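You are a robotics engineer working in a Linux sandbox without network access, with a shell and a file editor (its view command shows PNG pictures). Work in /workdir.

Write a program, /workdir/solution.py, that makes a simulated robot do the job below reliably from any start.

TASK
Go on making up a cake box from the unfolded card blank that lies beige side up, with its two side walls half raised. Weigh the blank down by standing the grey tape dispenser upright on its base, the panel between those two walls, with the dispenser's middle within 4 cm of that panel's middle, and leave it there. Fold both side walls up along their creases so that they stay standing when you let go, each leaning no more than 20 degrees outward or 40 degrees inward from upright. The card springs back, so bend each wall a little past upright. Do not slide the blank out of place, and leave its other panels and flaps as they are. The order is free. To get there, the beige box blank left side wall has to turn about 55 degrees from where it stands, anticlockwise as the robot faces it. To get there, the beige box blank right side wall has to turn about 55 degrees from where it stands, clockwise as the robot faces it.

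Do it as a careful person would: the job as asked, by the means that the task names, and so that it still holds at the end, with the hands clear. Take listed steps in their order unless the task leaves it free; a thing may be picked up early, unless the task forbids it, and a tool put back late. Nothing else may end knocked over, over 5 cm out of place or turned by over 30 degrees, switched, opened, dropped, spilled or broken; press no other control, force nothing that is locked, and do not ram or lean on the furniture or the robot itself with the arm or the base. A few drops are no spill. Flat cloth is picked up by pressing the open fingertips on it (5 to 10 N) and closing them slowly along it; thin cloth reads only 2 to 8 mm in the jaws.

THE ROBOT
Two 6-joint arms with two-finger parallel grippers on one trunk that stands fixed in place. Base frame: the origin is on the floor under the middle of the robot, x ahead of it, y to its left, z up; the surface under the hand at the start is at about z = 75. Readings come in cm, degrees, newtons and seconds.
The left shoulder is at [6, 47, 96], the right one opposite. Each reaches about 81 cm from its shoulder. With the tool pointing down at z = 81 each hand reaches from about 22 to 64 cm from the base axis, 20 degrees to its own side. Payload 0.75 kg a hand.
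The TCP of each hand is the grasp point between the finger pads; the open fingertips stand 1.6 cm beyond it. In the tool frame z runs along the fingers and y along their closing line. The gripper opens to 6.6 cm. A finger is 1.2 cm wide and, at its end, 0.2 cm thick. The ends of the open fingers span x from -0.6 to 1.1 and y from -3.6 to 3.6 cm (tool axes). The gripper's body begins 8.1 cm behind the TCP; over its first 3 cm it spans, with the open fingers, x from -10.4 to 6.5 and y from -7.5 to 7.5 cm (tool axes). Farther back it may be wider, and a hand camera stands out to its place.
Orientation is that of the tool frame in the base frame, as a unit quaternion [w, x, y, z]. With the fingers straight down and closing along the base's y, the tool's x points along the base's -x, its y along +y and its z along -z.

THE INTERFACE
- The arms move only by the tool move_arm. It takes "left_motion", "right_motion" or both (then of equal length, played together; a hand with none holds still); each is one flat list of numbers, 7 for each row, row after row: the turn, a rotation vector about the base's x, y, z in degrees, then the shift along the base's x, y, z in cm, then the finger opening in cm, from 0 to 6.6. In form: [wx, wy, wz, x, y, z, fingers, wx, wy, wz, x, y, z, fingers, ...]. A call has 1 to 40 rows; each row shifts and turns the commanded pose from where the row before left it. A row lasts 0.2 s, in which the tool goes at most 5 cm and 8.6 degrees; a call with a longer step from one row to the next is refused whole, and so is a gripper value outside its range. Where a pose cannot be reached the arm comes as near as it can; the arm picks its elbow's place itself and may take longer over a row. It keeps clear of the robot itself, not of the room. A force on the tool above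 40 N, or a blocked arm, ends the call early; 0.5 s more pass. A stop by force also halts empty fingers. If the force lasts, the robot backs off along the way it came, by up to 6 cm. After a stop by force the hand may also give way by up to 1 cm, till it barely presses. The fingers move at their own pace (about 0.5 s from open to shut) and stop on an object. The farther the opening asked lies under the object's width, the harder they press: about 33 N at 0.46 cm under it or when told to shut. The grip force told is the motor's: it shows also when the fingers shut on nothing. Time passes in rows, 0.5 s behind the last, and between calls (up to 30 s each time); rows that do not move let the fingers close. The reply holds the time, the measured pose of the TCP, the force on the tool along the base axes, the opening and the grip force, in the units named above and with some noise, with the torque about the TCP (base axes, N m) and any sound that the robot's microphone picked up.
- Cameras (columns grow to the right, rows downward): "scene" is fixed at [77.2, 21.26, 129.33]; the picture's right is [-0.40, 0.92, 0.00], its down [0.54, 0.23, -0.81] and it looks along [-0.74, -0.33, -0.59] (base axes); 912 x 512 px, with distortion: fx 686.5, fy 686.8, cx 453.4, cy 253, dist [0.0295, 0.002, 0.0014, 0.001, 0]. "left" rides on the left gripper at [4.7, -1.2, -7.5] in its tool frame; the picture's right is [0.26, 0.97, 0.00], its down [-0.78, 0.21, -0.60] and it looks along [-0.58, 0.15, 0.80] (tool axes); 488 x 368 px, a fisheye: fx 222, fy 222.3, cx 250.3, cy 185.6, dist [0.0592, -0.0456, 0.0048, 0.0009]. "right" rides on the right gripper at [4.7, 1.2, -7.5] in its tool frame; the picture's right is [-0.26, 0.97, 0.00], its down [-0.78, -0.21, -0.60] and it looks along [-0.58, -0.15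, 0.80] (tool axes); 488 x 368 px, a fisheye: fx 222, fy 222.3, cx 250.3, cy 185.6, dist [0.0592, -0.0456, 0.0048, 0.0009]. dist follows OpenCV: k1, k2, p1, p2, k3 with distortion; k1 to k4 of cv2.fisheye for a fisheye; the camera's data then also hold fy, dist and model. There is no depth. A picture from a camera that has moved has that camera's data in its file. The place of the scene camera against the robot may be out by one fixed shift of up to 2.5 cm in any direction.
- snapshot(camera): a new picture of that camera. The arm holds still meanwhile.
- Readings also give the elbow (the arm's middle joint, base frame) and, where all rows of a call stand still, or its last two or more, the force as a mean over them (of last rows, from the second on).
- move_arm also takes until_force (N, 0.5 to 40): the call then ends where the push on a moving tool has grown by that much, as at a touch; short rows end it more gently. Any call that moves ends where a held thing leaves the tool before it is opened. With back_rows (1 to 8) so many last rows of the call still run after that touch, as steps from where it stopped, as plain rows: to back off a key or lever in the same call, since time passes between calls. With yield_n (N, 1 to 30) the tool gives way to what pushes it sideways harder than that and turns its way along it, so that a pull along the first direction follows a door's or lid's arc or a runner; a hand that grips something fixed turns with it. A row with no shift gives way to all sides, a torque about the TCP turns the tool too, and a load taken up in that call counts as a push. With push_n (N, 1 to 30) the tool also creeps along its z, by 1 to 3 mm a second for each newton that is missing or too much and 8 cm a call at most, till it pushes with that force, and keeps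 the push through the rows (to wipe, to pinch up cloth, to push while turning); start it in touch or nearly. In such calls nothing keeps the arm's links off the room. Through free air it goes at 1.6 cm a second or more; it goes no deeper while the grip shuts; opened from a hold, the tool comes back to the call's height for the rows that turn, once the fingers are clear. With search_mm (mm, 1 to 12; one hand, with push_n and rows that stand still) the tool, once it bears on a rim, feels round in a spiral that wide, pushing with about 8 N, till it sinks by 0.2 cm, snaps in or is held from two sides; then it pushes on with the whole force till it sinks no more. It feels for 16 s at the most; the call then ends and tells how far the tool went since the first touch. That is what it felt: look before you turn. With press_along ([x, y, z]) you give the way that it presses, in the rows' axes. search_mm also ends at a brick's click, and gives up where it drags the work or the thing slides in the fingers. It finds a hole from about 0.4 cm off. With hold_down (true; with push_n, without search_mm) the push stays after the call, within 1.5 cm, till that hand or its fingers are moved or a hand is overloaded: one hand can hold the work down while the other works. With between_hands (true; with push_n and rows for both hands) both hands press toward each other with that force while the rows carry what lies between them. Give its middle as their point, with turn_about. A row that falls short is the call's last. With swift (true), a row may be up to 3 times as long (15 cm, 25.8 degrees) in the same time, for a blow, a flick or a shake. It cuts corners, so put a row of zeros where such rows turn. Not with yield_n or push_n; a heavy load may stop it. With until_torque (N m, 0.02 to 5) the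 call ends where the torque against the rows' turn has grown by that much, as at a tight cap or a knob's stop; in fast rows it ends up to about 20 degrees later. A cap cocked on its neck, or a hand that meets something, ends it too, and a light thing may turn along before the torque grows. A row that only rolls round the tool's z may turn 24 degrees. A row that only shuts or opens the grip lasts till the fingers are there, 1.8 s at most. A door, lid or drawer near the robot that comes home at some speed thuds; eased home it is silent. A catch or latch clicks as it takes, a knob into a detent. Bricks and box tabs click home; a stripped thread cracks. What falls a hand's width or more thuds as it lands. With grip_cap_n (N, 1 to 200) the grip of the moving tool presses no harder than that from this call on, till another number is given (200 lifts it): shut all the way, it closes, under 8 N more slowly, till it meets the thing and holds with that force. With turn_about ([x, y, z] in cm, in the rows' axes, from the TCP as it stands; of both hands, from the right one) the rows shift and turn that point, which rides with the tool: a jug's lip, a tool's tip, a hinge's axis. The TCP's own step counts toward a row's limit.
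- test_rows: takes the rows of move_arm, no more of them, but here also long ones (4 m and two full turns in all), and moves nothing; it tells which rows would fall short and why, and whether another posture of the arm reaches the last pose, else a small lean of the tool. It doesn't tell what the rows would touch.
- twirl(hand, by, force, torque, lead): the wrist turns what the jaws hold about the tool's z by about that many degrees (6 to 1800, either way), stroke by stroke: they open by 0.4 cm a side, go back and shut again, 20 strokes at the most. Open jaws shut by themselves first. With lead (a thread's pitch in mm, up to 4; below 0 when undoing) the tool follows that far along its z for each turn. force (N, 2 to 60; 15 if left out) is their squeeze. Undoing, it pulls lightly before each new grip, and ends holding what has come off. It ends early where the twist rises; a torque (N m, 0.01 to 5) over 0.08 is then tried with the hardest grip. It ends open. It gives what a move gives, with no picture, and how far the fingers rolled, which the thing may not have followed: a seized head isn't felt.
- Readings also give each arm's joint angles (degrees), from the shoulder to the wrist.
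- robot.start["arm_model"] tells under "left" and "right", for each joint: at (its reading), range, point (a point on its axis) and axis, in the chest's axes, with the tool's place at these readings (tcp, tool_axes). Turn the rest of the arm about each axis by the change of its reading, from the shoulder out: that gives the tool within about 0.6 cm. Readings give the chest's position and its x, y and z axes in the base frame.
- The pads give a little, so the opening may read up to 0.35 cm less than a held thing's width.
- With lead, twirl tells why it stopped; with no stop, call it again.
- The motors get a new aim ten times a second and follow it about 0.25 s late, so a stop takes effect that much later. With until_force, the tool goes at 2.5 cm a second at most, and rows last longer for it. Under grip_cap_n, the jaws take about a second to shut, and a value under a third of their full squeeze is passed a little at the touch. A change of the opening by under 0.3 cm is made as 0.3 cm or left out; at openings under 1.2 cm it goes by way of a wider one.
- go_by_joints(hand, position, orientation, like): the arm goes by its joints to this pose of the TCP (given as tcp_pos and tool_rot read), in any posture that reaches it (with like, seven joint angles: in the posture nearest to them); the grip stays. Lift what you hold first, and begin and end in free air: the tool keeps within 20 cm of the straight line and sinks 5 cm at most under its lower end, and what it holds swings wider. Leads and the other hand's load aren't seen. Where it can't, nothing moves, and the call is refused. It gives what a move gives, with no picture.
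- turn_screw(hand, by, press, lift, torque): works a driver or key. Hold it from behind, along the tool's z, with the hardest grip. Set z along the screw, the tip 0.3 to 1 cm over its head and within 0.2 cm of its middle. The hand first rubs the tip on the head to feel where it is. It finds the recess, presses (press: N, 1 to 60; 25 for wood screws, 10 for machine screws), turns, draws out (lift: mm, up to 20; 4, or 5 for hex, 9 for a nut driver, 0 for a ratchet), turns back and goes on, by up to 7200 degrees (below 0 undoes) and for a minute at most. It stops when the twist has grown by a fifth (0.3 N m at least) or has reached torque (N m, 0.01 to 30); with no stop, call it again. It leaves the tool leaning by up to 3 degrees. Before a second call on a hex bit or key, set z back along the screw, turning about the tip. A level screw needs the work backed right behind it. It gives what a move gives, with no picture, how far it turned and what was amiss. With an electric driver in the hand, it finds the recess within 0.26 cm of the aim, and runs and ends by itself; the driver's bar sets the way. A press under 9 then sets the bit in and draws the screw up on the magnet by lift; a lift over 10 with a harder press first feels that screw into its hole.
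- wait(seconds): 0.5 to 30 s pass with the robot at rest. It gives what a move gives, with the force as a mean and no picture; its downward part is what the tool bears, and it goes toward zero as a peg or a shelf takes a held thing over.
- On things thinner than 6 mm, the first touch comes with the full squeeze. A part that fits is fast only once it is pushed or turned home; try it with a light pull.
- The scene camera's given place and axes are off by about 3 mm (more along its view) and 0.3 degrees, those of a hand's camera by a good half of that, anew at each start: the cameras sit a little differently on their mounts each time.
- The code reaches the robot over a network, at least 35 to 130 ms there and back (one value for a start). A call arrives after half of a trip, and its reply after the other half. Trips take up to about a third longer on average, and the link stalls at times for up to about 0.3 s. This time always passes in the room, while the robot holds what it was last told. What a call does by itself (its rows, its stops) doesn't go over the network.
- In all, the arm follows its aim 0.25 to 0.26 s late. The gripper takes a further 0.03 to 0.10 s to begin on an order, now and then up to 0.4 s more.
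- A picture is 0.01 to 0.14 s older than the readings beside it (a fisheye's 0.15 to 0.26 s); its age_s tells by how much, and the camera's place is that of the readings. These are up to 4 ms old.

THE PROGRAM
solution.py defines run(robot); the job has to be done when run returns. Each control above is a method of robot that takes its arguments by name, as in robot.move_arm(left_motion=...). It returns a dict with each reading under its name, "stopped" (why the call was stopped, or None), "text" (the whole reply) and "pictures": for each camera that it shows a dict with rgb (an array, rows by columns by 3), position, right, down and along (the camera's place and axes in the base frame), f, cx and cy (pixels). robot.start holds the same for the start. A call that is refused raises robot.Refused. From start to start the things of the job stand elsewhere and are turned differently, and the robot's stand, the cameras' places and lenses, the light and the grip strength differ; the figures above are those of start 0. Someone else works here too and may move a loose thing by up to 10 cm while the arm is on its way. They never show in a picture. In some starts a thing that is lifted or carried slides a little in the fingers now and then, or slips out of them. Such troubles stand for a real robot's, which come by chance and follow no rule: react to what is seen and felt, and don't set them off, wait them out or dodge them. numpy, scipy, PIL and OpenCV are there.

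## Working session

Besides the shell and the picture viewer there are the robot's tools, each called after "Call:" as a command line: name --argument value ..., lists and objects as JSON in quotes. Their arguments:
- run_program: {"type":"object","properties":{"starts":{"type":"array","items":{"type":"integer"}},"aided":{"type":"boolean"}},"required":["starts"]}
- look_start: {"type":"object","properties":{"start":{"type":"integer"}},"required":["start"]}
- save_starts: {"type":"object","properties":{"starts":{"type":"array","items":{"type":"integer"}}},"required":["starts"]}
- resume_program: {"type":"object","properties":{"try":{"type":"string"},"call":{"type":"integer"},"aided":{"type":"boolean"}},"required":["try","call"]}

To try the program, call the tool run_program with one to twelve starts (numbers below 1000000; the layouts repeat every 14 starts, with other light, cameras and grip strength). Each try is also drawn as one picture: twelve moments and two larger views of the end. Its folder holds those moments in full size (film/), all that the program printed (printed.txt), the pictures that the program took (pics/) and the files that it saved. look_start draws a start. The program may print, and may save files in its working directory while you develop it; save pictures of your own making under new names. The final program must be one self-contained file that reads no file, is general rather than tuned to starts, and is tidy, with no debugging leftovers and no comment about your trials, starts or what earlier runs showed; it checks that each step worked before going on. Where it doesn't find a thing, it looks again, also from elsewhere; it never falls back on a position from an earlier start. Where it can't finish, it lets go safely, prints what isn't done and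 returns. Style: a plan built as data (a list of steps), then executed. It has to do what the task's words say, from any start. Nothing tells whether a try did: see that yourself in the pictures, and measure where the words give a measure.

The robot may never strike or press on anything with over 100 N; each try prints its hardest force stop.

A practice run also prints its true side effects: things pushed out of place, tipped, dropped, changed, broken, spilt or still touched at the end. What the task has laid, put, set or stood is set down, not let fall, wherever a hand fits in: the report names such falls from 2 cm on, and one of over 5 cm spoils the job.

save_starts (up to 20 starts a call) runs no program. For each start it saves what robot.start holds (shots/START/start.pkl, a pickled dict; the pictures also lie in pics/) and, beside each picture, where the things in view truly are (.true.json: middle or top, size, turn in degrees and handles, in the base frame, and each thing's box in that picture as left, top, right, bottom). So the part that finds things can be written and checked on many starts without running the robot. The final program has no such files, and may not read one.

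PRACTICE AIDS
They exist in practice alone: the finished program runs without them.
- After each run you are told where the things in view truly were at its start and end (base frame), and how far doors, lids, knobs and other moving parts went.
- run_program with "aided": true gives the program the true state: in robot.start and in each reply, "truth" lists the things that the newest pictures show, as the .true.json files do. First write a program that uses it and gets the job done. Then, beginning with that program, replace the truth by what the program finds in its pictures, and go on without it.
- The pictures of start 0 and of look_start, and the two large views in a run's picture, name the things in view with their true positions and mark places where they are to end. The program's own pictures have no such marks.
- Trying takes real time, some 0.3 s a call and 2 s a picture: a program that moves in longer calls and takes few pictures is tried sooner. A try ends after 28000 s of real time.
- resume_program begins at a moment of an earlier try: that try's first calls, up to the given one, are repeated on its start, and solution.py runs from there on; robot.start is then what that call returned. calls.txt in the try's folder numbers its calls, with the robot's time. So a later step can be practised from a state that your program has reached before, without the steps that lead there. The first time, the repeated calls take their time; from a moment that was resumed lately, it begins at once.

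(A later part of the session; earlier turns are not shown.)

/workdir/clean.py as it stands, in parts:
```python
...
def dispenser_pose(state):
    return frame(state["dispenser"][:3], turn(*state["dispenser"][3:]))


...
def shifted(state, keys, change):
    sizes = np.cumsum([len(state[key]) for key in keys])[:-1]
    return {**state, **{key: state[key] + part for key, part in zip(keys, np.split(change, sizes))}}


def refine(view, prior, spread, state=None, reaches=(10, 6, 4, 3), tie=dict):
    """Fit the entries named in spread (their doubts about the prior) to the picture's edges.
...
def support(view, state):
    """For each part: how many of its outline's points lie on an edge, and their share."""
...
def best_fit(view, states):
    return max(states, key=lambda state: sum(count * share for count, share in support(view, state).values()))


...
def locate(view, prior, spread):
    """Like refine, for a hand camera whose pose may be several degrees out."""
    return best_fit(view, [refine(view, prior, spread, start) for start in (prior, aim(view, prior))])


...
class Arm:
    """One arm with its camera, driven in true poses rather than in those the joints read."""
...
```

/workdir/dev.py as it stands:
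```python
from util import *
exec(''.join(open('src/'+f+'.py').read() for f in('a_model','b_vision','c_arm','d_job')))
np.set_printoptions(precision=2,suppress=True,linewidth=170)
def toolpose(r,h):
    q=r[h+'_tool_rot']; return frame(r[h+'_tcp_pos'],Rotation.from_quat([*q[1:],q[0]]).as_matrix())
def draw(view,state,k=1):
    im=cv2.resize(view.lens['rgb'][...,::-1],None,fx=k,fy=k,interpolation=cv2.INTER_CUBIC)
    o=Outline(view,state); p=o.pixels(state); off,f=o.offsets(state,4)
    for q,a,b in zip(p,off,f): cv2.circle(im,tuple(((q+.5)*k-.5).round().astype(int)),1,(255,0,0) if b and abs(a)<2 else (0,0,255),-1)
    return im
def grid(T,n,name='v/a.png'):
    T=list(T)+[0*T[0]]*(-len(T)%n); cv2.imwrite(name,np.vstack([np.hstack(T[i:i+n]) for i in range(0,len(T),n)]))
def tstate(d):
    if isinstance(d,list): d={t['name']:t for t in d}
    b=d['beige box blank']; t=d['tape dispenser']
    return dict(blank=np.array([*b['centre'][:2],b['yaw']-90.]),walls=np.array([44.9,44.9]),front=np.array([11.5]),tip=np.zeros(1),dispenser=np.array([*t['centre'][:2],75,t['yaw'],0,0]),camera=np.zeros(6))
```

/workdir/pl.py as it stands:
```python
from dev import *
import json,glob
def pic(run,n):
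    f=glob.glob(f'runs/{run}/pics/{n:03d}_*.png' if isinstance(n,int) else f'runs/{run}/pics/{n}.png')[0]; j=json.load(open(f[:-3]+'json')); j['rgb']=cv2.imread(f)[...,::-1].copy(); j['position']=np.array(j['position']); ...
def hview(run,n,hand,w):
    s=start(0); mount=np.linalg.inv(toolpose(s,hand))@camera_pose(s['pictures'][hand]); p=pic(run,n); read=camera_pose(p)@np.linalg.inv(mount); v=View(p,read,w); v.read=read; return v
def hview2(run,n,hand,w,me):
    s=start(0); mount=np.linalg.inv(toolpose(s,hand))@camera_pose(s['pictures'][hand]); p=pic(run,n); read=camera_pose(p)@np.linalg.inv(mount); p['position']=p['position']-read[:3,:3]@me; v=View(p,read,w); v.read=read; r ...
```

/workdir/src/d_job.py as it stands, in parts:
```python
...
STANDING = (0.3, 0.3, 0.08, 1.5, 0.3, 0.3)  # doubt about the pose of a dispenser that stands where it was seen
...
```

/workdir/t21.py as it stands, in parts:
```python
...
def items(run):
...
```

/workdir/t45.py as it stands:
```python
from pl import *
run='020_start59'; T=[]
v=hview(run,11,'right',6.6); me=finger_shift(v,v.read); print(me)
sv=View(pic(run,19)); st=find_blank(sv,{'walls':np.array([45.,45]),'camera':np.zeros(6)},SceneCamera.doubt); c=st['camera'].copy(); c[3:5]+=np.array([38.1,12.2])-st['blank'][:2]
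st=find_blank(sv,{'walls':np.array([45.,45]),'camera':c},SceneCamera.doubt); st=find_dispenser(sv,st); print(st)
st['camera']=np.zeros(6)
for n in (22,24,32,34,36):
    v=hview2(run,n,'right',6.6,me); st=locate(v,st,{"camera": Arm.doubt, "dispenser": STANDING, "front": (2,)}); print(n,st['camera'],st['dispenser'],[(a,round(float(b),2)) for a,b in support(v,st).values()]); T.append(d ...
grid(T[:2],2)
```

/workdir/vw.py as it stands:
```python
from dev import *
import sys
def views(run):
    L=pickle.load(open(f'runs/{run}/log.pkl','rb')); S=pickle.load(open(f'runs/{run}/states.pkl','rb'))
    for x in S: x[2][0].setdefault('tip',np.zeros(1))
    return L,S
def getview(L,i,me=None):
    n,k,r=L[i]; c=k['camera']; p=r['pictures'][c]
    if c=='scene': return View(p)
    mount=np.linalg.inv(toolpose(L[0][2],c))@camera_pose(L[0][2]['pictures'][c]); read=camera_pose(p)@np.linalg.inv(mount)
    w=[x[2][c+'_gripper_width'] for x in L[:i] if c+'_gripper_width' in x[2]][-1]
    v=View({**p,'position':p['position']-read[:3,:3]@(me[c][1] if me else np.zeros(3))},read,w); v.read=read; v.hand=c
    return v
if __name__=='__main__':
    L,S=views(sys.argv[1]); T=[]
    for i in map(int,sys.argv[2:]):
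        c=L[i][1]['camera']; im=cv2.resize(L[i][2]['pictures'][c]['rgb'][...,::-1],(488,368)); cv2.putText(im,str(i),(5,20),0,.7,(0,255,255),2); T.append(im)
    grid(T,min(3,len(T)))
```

View /workdir/v/a.png

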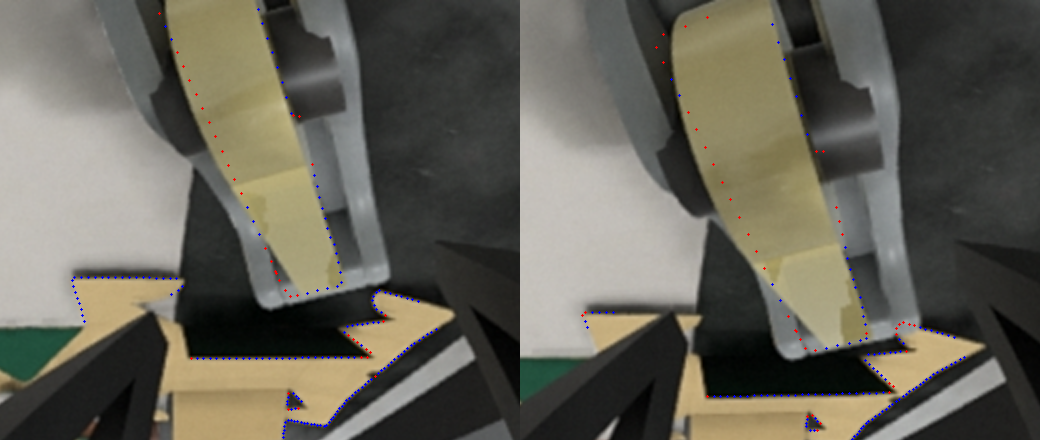

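```bash
cd /workdir && python3 - <<'E'
s=open('t45.py').read()
s=s.replace('''st=locate(v,st,{"camera": Arm.doubt, "dispenser": STANDING, "front": (2,)});''','''st=look(v,st);''').replace("st['camera']=np.zeros(6)\n","""st['camera']=np.zeros(6)
def look(v,st):
    sp={"camera": Arm.doubt, "dispenser": STANDING, "front": (2,)}
    fit=locate(v,st,sp)
    if support(v,fit)['dispenser'][1]<.7:
        sp["dispenser"]=(1,1,.08,6,.3,.3)
        fit=best_fit(v,[fit,refine(v,st,sp,fit,reaches=(20,14,10,6,4,3))]); print(' wide')
    return fit
""")
open('t46.py','w').write(s)
E
python3 t46.py
```

```text
[-0.09 -0.15  0.02]
{'walls': array([45., 45.]), 'camera': array([ 0.06,  0.  ,  0.01, -0.78,  0.25,  1.42]), 'blank': array([38.1 , 12.2 , -0.18]), 'tip': array([0.]), 'front': array([11.5]), 'dispenser': array([ 42.7 , -14.08,  75.  , 120.04,   0.01,  -0.01])}
 wide
22 [-0.4   0.28  1.33 -0.03  0.08  0.07] [ 42.53 -13.82  75.03 120.51  -0.    -0.01] [(132, 0.96), (27, 0.77), (39, 0.97), (30, 0.58)]
 wide
24 [-0.42  0.33  1.3  -0.1   0.12  0.19] [ 42.72 -14.17  75.06 120.11  -0.05  -0.01] [(95, 0.88), (31, 0.86), (40, 0.98), (27, 0.52)]
 wide
32 [-0.34  0.28  1.29 -0.06  0.1   0.07] [ 42.51 -13.84  75.11 120.82  -0.04  -0.03] [(183, 0.97), (26, 0.84), (33, 0.94), (31, 0.66)]
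 wide
34 [-0.51  0.34  1.28 -0.14  0.1   0.21] [ 42.75 -14.28  75.11 120.07  -0.06  -0.03] [(100, 0.9), (32, 0.89), (39, 0.97), (27, 0.52)]
 wide
36 [-0.58  0.38  1.13 -0.25  0.11  0.32] [ 42.86 -14.43  75.08 118.98  -0.05  -0.03] [(70, 0.82), (28, 0.82), (39, 0.97), (21, 0.45)]
```

```bash
cd /workdir && cat > t47.py <<'E'
import os; os.environ['OMP_NUM_THREADS']='1'; os.environ['OPENBLAS_NUM_THREADS']='1'
from vw import *
from pl import *
from multiprocessing import Pool
SP={"camera": Arm.doubt, "dispenser": (1,1,.08,5,.3,.3)}
def both(v,st):
    return [round(float(support(v,locate(v,shifted(st,['dispenser'],np.array([0,0,0,a,0,0.])),SP))['dispenser'][1]),2) for a in (0,180)]
def one(run):
    L,S=views(run); out=[]
    for i,k,(st,arms,ih,se) in S:
        if k!='look' or L[i][0]!='snapshot': continue
        st={a:b for a,b in st.items() if a in('blank','walls','front','dispenser','tip')}; st.setdefault('front',np.array([11.5]))
        v=getview(L,i,arms); rel=(np.linalg.inv(dispenser_pose(st))@v.read)[:3,3]
        if abs(rel[1])<2.5 and 10.3<rel[2]<13: out.append((*both(v,{**st,'camera':arms[v.hand][0]}),run,i))
    return out
if __name__=='__main__':
    runs=[r.split('/')[1] for r in sorted(glob.glob('runs/0[1-9]*/states.pkl')) if int(r[5:8])>=12]; R=sorted(sum(Pool().map(one,runs),[]),key=lambda r:r[0]-r[1])
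    print(len(R),np.mean([r[:2] for r in R],0)); print(*R[:6],sep='\n')
    st=dict(walls=np.array([45.,45]),camera=np.zeros(6),blank=np.array([38.1,12.2,-.18]),tip=np.zeros(1),front=np.array([11.5]),dispenser=np.array([42.7,-14.08,75,120,0,0]))
    print(both(hview2('020_start59',22,'right',6.6,np.array([-.09,-.15,.02])),st))
E
python3 t47.py
```

```text
48 [0.89 0.63]
(0.0, 0.08, '015_start43', 45)
(0.0, 0.0, '012_start3', 11)
(0.04, 0.04, '015_start51', 66)
(0.0, 0.0, '024_start62', 13)
(1.0, 0.89, '015_start48', 11)
(0.99, 0.86, '013_start15', 11)
[0.56, 0.92]
```

```bash
cd /workdir && wc -l src/*.py && cat build.sh && cat src/d_job.py
```

```text
  180 src/a_model.py
  388 src/b_vision.py
  226 src/c_arm.py
  527 src/d_job.py
   46 src/z_log.py
 1367 total
cd /workdir; cat src/a_model.py src/b_vision.py src/c_arm.py src/d_job.py > clean.py
if [ "$1" = final ]; then cp clean.py solution.py; else cat clean.py src/z_log.py > solution.py; fi
# ---------------------------------------------------------------- planning the dispenser's way

GRASP_Z, GRASP_LEANS, GRASP_OFFSETS = 2.6, (0, 12, 20, 27, 33), (0, 1.5)
LOW_CARD = 1.5  # the height of the nearly flat panels
HEADROOM = 4.0  # how high the dispenser is carried over card, as it may sag and slide in the fingers
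LEAST_BEND = 100.0  # the dispenser must leave each wall room to be bent so far from flat
FRONT_LIMIT = -17.0  # how far before the base's middle the dispenser may stand, short of the table's edge
FOOT_CORNERS = np.array(rectangle(-DISPENSER_X, DISPENSER_X, -DISPENSER_Y, DISPENSER_Y))
FOOT_RIM = np.linspace(FOOT_CORNERS, np.roll(FOOT_CORNERS, 1, axis=0), 12).reshape(-1, 2)

# Strips in the blank's frame that run on toward the lid: where they begin in x, and their range in |y|.
WHOLE_BLANK = (-BASE_X - WALL, 0.0, BASE_Y + WALL)
SIDE_WALLS = (-BASE_X, BASE_Y, BASE_Y + WALL)

Transfer = namedtuple("Transfer", "cost arm grasp target")


def footprint(state, poses):
    """The x and y, in the blank's frame, of points round the foot of dispensers."""
    poses = np.linalg.inv(blank_pose(state)) @ poses
    return np.moveaxis(poses[..., :2, :2] @ FOOT_RIM.T + poses[..., :2, 3:], -2, 0)


def gap(state, poses, strip, hands=HANDS):
    """How far dispensers stay from a strip of the blank on those hands' sides."""
    x, y = footprint(state, poses)
    y = np.max([SIDE[hand] * y for hand in hands], axis=0)
    return np.hypot(np.maximum(strip[0] - x, 0), y - np.clip(y, *strip[1:])).min(-1)


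def underside(pose):
    """How high a dispenser's lowest corner is over the table."""
    return apply(pose, DISPENSER_POINTS)[:, 2].min() - TABLE


def platform_gap(poses):
    return (poses[..., 0, :2] @ FOOT_CORNERS.T).min(-1) + poses[..., 0, 3] - PLATFORM_X


def front_angle(state, poses):
    """The angle that standing dispensers leave the front wall at: it gives way as they overhang its crease."""
    x, y = footprint(state, poses)
    overhang = np.where((x > -BASE_X - WALL) & (np.abs(y) < BASE_Y + WALL), -BASE_X - x, 0).max(-1)
    return FRONT_ANGLE * np.clip(1 - overhang / 0.7, 0, 1)


def bend_room(state, poses, margin=0.0):
    """How far from flat each of the two walls can be bent before it comes within the margin of dispensers."""
    poses = np.linalg.inv(blank_pose(state)) @ poses
    x, y, z = np.moveaxis(poses[..., :3, :3] @ CHEEK_RIMS.T + poses[..., :3, 3:], -2, 0)
    angles = np.degrees([np.arctan2(z, SIDE[hand] * y + margin - BASE_Y) for hand in HANDS])
    return np.where(np.abs(x) < BASE_X + 0.5 + margin, angles, 180).min(-1)


def slides(state, source, shift):
    """Whether the dispenser can be drawn along the table that far without taking the blank with it."""
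    end = frame(shift) @ source
    room = np.clip(gap(state, source, WHOLE_BLANK) - 0.2, 0.1, 1.5)
    clear = gap(state, np.linspace(source, end, 6), WHOLE_BLANK).min() > room
    return np.linalg.norm(shift) < 1.0 or (clear and footprint(state, end)[0].mean() > FRONT_LIMIT)


def carry_height(state, poses):
    """How high the dispenser must be held to pass over the blank by way of these poses."""
    poses, heights = np.linspace(poses[:-1], poses[1:], 4), [LOW_CARD]
    for hand, angle in zip(HANDS, np.radians(np.minimum(state["walls"], 90))):
        upper_half = (-BASE_X, BASE_Y + WALL * np.cos(angle) / 2, BASE_Y + WALL * np.cos(angle))
        if gap(state, poses, upper_half, [hand]).min() < 1.5:
            heights.append(WALL * np.sin(angle))
    return HEADROOM + max(heights)


def carry_path(arm, state, grasp, source, target):
    """The hand's way from where it takes off: up as far as need be, and over to the target.

    Too far out for the shoulder to lift, the dispenser is first drawn in along the table, or else the elbow lifts it.
    """
    start = source @ grasp
    shift = -arm.outward(start) * max(0, arm.lever(start) - arm.lift_lever + 0.01)
    by_shoulder = slides(state, source, shift)
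    start = frame(shift * by_shoulder) @ start
    height = carry_height(state, np.array([start] + arm.swing(start, target @ grasp)) @ np.linalg.inv(grasp))
    top = raised(start, height) if by_shoulder else arm.elbow_lift(start, height)
    return np.array([start, top] + arm.swing(top, raised(target @ grasp, height)))


class Planner:
    """Finds the easiest route onto the base: one transfer, or two with a stop where one hold will not do."""

    def __init__(self, arms, state):
        self.state, self.source = state, dispenser_pose(state)
        self.holds = [(arm, frame(GRASP_Z * UP, turn(end)) @ tool_pose((-offset, 0, 0), 0, lean),
                       200 + 0.1 * lean ** 2 + 30 * offset)
                      for arm in arms for end in (0, 180) for lean in GRASP_LEANS for offset in GRASP_OFFSETS]

    def poses(self, x, y, yaw, tilt):
        """Dispensers at places in the blank's frame, tilted on a long edge."""
        poses = np.tile(np.eye(4), (len(x), 1, 1))
        poses[:, :3, :3] = Rotation.from_euler("ZX", np.column_stack([yaw, tilt]), degrees=True).as_matrix()
        poses[:, :3, 3] = np.column_stack([x, y, DISPENSER_Y * np.abs(poses[:, 2, 1])])
        return blank_pose(self.state) @ poses

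    def seats(self):
        """Ways to set the dispenser on the base, and their drawbacks.

        It is longer than the base, and should overhang the flat back wall rather than the raised front wall.
        An arm reaches farther if it sets the dispenser down a little askew, off the middle or near edge first.
        """
        x, y, skew, end, tilt = np.transpose(list(itertools.product(
            (1.5, -1.0), np.arange(-1.6, 1.7, 0.4), range(-24, 25, 6), (0, 180), range(-15, 16, 5))))
        standing = self.poses(x, y, end + skew, 0 * tilt)
        room = bend_room(self.state, standing, margin=0.5).min(0)
        drawbacks = (350 * (front_angle(self.state, standing) == 0) + 50 * y ** 2 + 0.2 * skew ** 2 + 0.7 * tilt ** 2
                     + 0.4 * np.maximum(LEAST_BEND + 12 - room, 0) ** 2)
        return self.poses(x, y, end + skew, tilt)[room > LEAST_BEND], drawbacks[room > LEAST_BEND]

    def stops(self):
        """Places to set the dispenser down on the way, and their drawbacks: near the table's edge, or on the card."""
        side = np.sign(footprint(self.state, self.source)[1].mean())
        x, y, yaw = np.transpose(list(itertools.product(
            (FRONT_LIMIT, -15, -13, -10, -6, -3), (6, 10, 13, 15, 17, 18, 19, 20, 22, 25, 29), range(0, 360, 15))))
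        poses = self.poses(x, side * y, yaw, 0 * yaw)
        drawbacks = 0.3 * np.maximum(-11 - x, 0) ** 4 + 600 * (gap(self.state, poses, WHOLE_BLANK) < 1.25)
        free = (gap(self.state, poses, SIDE_WALLS) > 1.25) & (platform_gap(poses) > 1)
        return poses[free], drawbacks[free]

    def placing(self, poses):
        """For each hold and each pose, the cost of setting the dispenser down there."""
        return np.array([arm.strain(poses @ grasp) for arm, grasp, _ in self.holds])

    def picking(self, poses):
        return self.placing(poses) + [drawback + 15 * np.maximum(arm.lever(poses @ grasp) - arm.lift_lever + 2, 0)
                                      for arm, grasp, drawback in self.holds]

    def transfer(self, source, targets, drawbacks):
        """The easiest pick and place to one of the targets, or None."""
        costs = self.picking(source[None]) + self.placing(targets) + drawbacks
        options = [(row[index], hold, index) for hold, row in enumerate(costs) for index in np.argsort(row)[:8]]
        for cost, hold, index in sorted(option for option in options if np.isfinite(option[0])):
            arm, grasp, _ = self.holds[hold]
            path = carry_path(arm, self.state, grasp, source, targets[index])
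            clear = platform_gap(path @ np.linalg.inv(grasp)).min() > min(0, platform_gap(source) - 0.3)
            if clear and arm.carries(path):
                return Transfer(cost, arm, grasp, targets[index])
        return None

    def route(self):
        (seats, seat_drawbacks), (stops, stop_drawbacks) = self.seats(), self.stops()
        best = [self.transfer(self.source, seats, seat_drawbacks)]
        least = best[0].cost if best[0] else np.inf
        bounds = ((self.picking(self.source[None]) + self.placing(stops)).min(0) + stop_drawbacks
                  + (self.picking(stops) + (self.placing(seats) + seat_drawbacks).min(1, keepdims=True)).min(0))
        for index in np.argsort(bounds):
            if bounds[index] >= least:
                break
            route = [self.transfer(self.source, stops[[index]], stop_drawbacks[index]),
                     self.transfer(stops[index], seats, seat_drawbacks)]
            if all(route) and route[0].cost + route[1].cost < least:
                best, least = route, route[0].cost + route[1].cost
        if not all(best):
            raise Trouble("no arm can take the dispenser to the base")
        return best


# ---------------------------------------------------------------- the job

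SPRING_BACK = 17.0
WALL_AIM, WALL_LEAST, WALL_MOST = 96.0, 80.0, 122.0
PUSH_DEPTH = 1.7  # how far under a wall's edge the fingertips push
PUSH_CLIMB = 0.6  # how far they gain on the edge as they raise it, since a hand that trails would shove the blank
PUSH_LEAN, FINGER_SLOPE = 35.0, 65.0  # the pushing hand's lean, and how steep that leaves the fingers' front
STANDING = (0.3, 0.3, 0.08, 1.5, 0.3, 0.3)  # doubt about the pose of a dispenser that stands where it was seen
SEARCH_PLACES = ((33, -32), (47, -28), (46, -14), (30, -14), (36, -1), (40, 12), (36, 28))


def fingertip_place(angle, depth):
    """How far out from the crease and how high the fingertips are when they hold a wall at that angle from flat.

    A low wall rests on the fingers by its edge, which does not slide on them, so they must follow the edge's arc.
    """
    wall, fingers = np.radians([angle, max(angle, FINGER_SLOPE)])
    return WALL * np.cos(wall) - depth * np.cos(fingers), WALL * np.sin(wall) - depth * np.sin(fingers)


class Stance(namedtuple("Stance", "blank side skew dip")):
    """A hand facing a side wall from outside: turned by skew toward the lid, and leaning by dip more to reach far."""

    def facing(self, out, height, lean):
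        return self.blank @ tool_pose((0, self.side * (BASE_Y + out), height), self.side * (self.skew - 90), lean)

    def overlook(self, out=8.0):
        return self.facing(out, 14.5, 12 + self.dip)

    def tips(self, out, height):
        """The pose with the foremost fingertip so far out from the crease and so high."""
        lean = PUSH_LEAN + self.dip * np.clip((4 - out) / 6, 0, 1)
        return self.facing(out + 3.5 * np.sin(np.radians(self.skew)), height, lean) @ frame(-FINGERTIP)

    def sweep(self, first, last, first_depth=PUSH_DEPTH, last_depth=PUSH_DEPTH):
        """Poses that take the wall round its crease, between two angles from flat."""
        stages = np.linspace((first, first_depth), (last, last_depth), 2 + int(abs(last - first) / 12))
        return [self.tips(*fingertip_place(angle, depth)) for angle, depth in stages]


class Job:
    """The steps of the job. Each checks its own result, and leaves alone what it finds done."""

    def __init__(self, robot):
        self.scene = SceneCamera(robot)
        self.arms = {hand: Arm(robot, hand) for hand in HANDS}
        self.state = {"walls": np.array([45.0, 45.0])}
        self.calibrated = set()
        self.home = None  # where the blank lay at first
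        self.target = self.in_hand = None  # of the held dispenser: where it is bound, and its pose in the tool's frame
        self.waypoints = []  # what is left of the way there: poses of the hand, each with the dispenser's height
        self.halts = 0  # how often that way has been broken off

    # ---- looking

    def viewpoints(self, last_place):
        """Cameras to search with, one after another, each brought into place."""
        yield self.scene
        if last_place is not None:
            yield self.hover(*last_place[:2])
        self.park()
        yield self.scene
        for x, y in SEARCH_PLACES:
            yield self.hover(x, y)

    def hover(self, x, y):
        """Bring the nearer hand high over a place on the table."""
        arm = self.take("left" if y > 0 else "right")
        arm.travel(arm.drawn_in(tool_pose((x, y, TABLE + 22), -45 * SIDE[arm.hand])))
        return arm

    def survey(self):
        """Find the blank and the dispenser anew, wherever they are."""
        found = {"walls": self.state["walls"]}
        last_place = self.state["dispenser"][[0, 1, 3]] if "dispenser" in self.state else None
        for eye in self.viewpoints(last_place):
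            view, state = eye.view(), {**found, "camera": eye.error}
            if "blank" not in found:
                state = find_blank(view, state, eye.doubt) or state
            elif eye is not self.scene:
                fit = locate(view, state, {"camera": eye.doubt})
                state = fit if convincing(*support(view, fit)["blank"], least=60) else state
            if "dispenser" not in found:
                state = find_dispenser(view, state, last_place) or state
            eye.error = state.pop("camera")
            found = state
            if "blank" in found and "dispenser" in found:
                self.state = found
                return
        raise Trouble("the " + ("upright dispenser" if "blank" in found else "blank") + " is nowhere to be seen")

    def look(self, arm, part):
        """Measure where a hand truly is, from a picture that has to show that part where it is thought to be."""
        view = arm.view()
        spread = {"camera": arm.doubt, "dispenser": STANDING, "front": (2,)}
        fit = locate(view, {**self.state, "camera": arm.error}, spread)
        if not convincing(*support(view, fit)[part]):
            raise Trouble(f"the {part} is not where it was seen")
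        self.adopt(arm, fit)
        return view

    def adopt(self, arm, fit):
        arm.error = fit["camera"]
        self.state = {key: fit[key] for key in self.state}

    def park(self, hands=HANDS):
        for hand in hands:
            self.arms[hand].park()

    def take(self, hand):
        """The arm of that hand, with the other one out of its way."""
        self.park(set(HANDS) - {hand})
        return self.arms[hand]

    def stance(self, hand):
        """The easiest way for a hand to work on the wall on its side."""
        stances = [Stance(blank_pose(self.state), SIDE[hand], skew, dip) for skew in (0, 15, 30) for dip in (0, 10, 20)]
        return min(stances, key=lambda stance: 1.5 * (stance.skew + stance.dip) + self.arms[hand].strain(
            np.array([stance.overlook(), *stance.sweep(20, WALL_AIM + SPRING_BACK + 5)])).max())

    def calibrate(self, hand):
        """With the fingers seen against the blank, measure the camera's mount and the blank's place."""
        if hand in self.calibrated:
            return
        arm = self.take(hand)
        for out in (8, 10, 6.5):
            arm.travel(self.stance(hand).overlook(out))
            shift = finger_shift(arm.view(), arm.read)
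            if shift is not None:
                arm.mount_error = arm.mount_error + shift
                break
        view, prior = arm.view(), {**self.state, "camera": arm.error}
        del prior["dispenser"]
        doubt = 0.5 if self.calibrated else 1.5
        fit = locate(view, prior, {"blank": (doubt, doubt, 0.3), "front": (1,), "camera": arm.doubt})
        if not convincing(*support(view, fit)["blank"]):
            raise Trouble("the blank is not where it was seen")
        correction = blank_pose(fit) @ np.linalg.inv(blank_pose(prior))
        self.scene.error[3:5] += fit["blank"][:2] - prior["blank"][:2]
        self.adopt(arm, {**fit, "dispenser": dispenser_state(correction @ dispenser_pose(self.state))})
        self.home = fit["blank"]
        self.calibrated.add(hand)

    # ---- the dispenser

    def seated(self):
        """Whether the dispenser stands in the middle of the base and leaves the walls room to bend."""
        return (np.linalg.norm(self.state["dispenser"][:2] - self.state["blank"][:2]) < 3.4
                and bend_room(self.state, dispenser_pose(self.state)).min() > WALL_LEAST + SPRING_BACK)

    def weigh_down(self):
        for _ in range(5):
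            if self.seated():
                return
            for hand in HANDS:  # a dispenser that has slipped may have pressed a wall down
                if gap(self.state, dispenser_pose(self.state), SIDE_WALLS, [hand]) < 0.5:
                    self.measure_wall(hand)
            transfer = Planner(self.arms.values(), self.state).route()[0]
            arm, self.target = self.take(transfer.arm.hand), transfer.target
            self.pick_up(arm, transfer.grasp)
            self.lift(arm)
            self.carry(arm)
            self.set_down(arm)
            self.look(arm, "dispenser")
        if not self.seated():
            raise Trouble("the dispenser does not stand in the middle of the base")

    def pick_up(self, arm, grasp):
        def above(height):
            return raised(dispenser_pose(self.state) @ grasp, height)

        def lined_up(height):
            step = way(arm.pose, above(height))
            along, across, up = np.abs(step[3:] @ dispenser_pose(self.state)[:3, :3])
            return across < 0.15 and along < 0.5 and up < 0.7 and np.linalg.norm(step[:3]) < 2.5

        arm.travel(above(9.0))
        self.look(arm, "dispenser")
        for height in (6.5, 4.5, 4.5, 4.5, 4.5, 4.5):
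            arm.move([above(height)])
            self.look(arm, "dispenser")
            if lined_up(4.5):
                break
        else:
            raise Trouble("the fingers do not line up with the dispenser")
        for height in (1.8, 0.0):
            arm.move([above(height)], speed=0.8)
            if arm.pose[2, 3] - above(height)[2, 3] > 0.8:
                raise Trouble("a finger came down on the dispenser")
        miss = way(grasp, np.linalg.inv(dispenser_pose(self.state)) @ arm.pose)
        self.in_hand = np.linalg.inv(stepped(grasp, miss * (0, 1, 0, 1, 0, 1)))  # the jaws even out the rest
        arm.grip(SHUT)
        if not arm.holding:
            raise Trouble("the fingers did not close on the dispenser's body")

    def check_hold(self, arm):
        """Measure how the dispenser sits in the fingers, and the hand's place if the blank shows past it."""
        if not arm.holding:
            raise Trouble("the dispenser has left the fingers")
        view = arm.view()
        prior = {**self.state, "dispenser": dispenser_state(arm.pose @ self.in_hand), "camera": arm.error}
        self.adopt(arm, find_held(view, prior))
        self.in_hand = np.linalg.inv(arm.pose) @ dispenser_pose(self.state)

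    def held_over(self, arm):
        """The pose that the held dispenser would stand in if it were lowered straight down."""
        x, y, _, yaw, _, _ = dispenser_state(arm.pose @ self.in_hand)
        return frame((x, y, TABLE), turn(yaw))

    def held_height(self, arm):
        return underside(arm.pose @ self.in_hand)

    def lift(self, arm):
        grasp = np.linalg.inv(self.in_hand)
        start, *path = carry_path(arm, self.state, grasp, self.held_over(arm), self.target)
        self.waypoints, self.halts = [(pose, underside(pose @ self.in_hand)) for pose in path], 0
        if np.linalg.norm(way(arm.pose, start)[3:5]) > 1.0:
            arm.move([start])
        climb = way(start, path[0])
        arm.move([raised(start, 1.5)], speed=0.8)  # the arm sags about as far as it takes up the weight
        for _ in range(3):
            arm.move([stepped(start, climb * 2.5 / climb[5])], speed=0.8)
            if arm.pose[2, 3] > start[2, 3] + 1.9:
                self.state.update(tip=np.zeros(1), front=np.array([FRONT_ANGLE]),
                                  walls=np.maximum(self.state["walls"], SPRING_BACK))
                return
        arm.lift_lever = min(arm.lift_lever, arm.lever(start)) - 2.0
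        raise Trouble(f"the {arm.hand} arm cannot lift the dispenser so far out")

    def carry(self, arm):
        """Go on along the way, higher by as much as the dispenser is seen to have sunk in the fingers."""
        while self.waypoints:
            self.check_hold(arm)
            pose, height = self.waypoints[0]
            arm.move([raised(pose, np.clip(height - underside(pose @ self.in_hand), 0, HEADROOM))])
            del self.waypoints[0]

    def set_down(self, arm):
        for height in (3.0, 1.0):
            self.check_hold(arm)
            if self.held_height(arm) > height:
                arm.move([raised(self.target @ np.linalg.inv(self.in_hand), height)])
        self.release(arm)

    def release(self, arm):
        """Lower the dispenser until the table bears it, open the fingers and lift them away."""
        self.touch_down(arm)
        standing = self.held_over(arm)
        self.state.update(dispenser=dispenser_state(standing), front=front_angle(self.state, standing[None]))
        arm.grip(OPEN)
        arm.move([raised(arm.pose, 3.5)], speed=0.5)
        arm.rise()

    def touch_down(self, arm):
        """Go down in small steps until the hand no longer follows."""
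        stalls = 0
        for _ in range(40):
            before = arm.pose[2, 3]
            arm.drive([raised(arm.command, -0.35)], rest=0)
            stalls = stalls + 1 if before - arm.pose[2, 3] < 0.15 else 0
            if stalls >= 2 and (self.held_height(arm) < 1.2 or arm.reading("contact_force")[2] > 18):
                return
        raise Trouble("the dispenser does not come down on the table")

    # ---- the walls

    def measure_wall(self, hand):
        arm = self.take(hand)
        arm.travel(self.stance(hand).overlook())
        view = self.look(arm, "blank")
        self.adopt(arm, find_wall(view, {**self.state, "camera": arm.error}, hand))
        return self.state["walls"][HANDS.index(hand)]

    def push_wall(self, hand, angle, bend):
        """Slip the fingertips under a wall, sweep it round its crease to bend, and let it spring back."""
        arm, stance = self.arms[hand], self.stance(hand)
        entry = np.clip(angle - 8, 15, 60)
        depth = min(PUSH_DEPTH + PUSH_CLIMB, WALL * np.sin(np.radians(entry)) - 0.7)
        arm.move([stance.tips(8.5, 7)], speed=2.5)
        self.look(arm, "blank")
        arm.move([stance.tips(8.2, fingertip_place(entry, depth)[1])])
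        arm.move(stance.sweep(entry, 80, depth, depth - PUSH_CLIMB), speed=0.7)
        arm.move(stance.sweep(80, bend, depth - PUSH_CLIMB)[1:], speed=0.7)
        self.state["walls"][HANDS.index(hand)] = bend - SPRING_BACK
        arm.move(stance.sweep(bend, 70)[1:] + [stance.tips(7, 6)])

    def fold(self, hand):
        angle = self.measure_wall(hand)
        if not self.seated():
            raise Trouble("the blank is not weighed down")
        room = bend_room(self.state, dispenser_pose(self.state))[HANDS.index(hand)]
        for extra in (0, 6, 12):
            if angle >= WALL_LEAST:
                break
            self.push_wall(hand, angle, min(WALL_AIM + SPRING_BACK, room) + extra)
            angle = self.measure_wall(hand)
        if not WALL_LEAST <= angle <= WALL_MOST:
            raise Trouble(f"the wall stands at {angle:.0f} degrees from flat")

    # ---- ending and recovering

    def confirm(self):
        self.park()
        self.survey()
        if not self.seated():
            raise Trouble("the dispenser does not stand in the middle of the base")
        if np.linalg.norm(self.state["blank"][:2] - self.home[:2]) > 3:
            raise Trouble("the blank no longer lies where it lay")

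    def unload(self, arm):
        """Take a raised dispenser on to its target, or, if the arm halts again and again, lower it where it is."""
        self.halts += 1
        arm.stretch_cost *= 2
        if self.halts <= 2 and self.held_height(arm) > 2:
            self.carry(arm)
            self.set_down(arm)
        else:
            self.release(arm)

    def let_go(self):
        """Set a held dispenser down, open the hands and lift them away."""
        for arm in self.arms.values():
            if arm.holding:
                self.unload(arm)
            elif arm.opening != OPEN:
                arm.grip(OPEN)
            arm.rise()


Step = namedtuple("Step", "name action arguments tries")

LET_GO = Step("have both hands empty and clear", Job.let_go, (), 8)
PLAN = [
    LET_GO,
    Step("find the blank and the dispenser", Job.survey, (), 2),
    Step("calibrate the left hand", Job.calibrate, ("left",), 3),
    Step("calibrate the right hand", Job.calibrate, ("right",), 3),
    Step("stand the dispenser on the base", Job.weigh_down, (), 8),
    Step("fold up the side wall on the robot's right", Job.fold, ("right",), 3),
    Step("fold up the side wall on the robot's left", Job.fold, ("left",), 3),
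    Step("check the result with the hands clear", Job.confirm, (), 2),
]


def run(robot):
    """Work through the plan. After a trouble, go through it again from the top, while that step has tries left."""
    job, failures = Job(robot), Counter()

    def works(step):
        try:
            step.action(job, *step.arguments)
            return True
        except (Trouble, robot.Refused) as trouble:
            print(f"{step.name}: {trouble}")
            failures[step] += 1
            return False

    while undone := list(itertools.dropwhile(works, PLAN)):
        if failures[undone[0]] >= undone[0].tries:
            works(LET_GO)
            print("Not done:", "; ".join(step.name for step in undone))
            return
    print("Done: the dispenser stands on the base and both side walls are up.")
```

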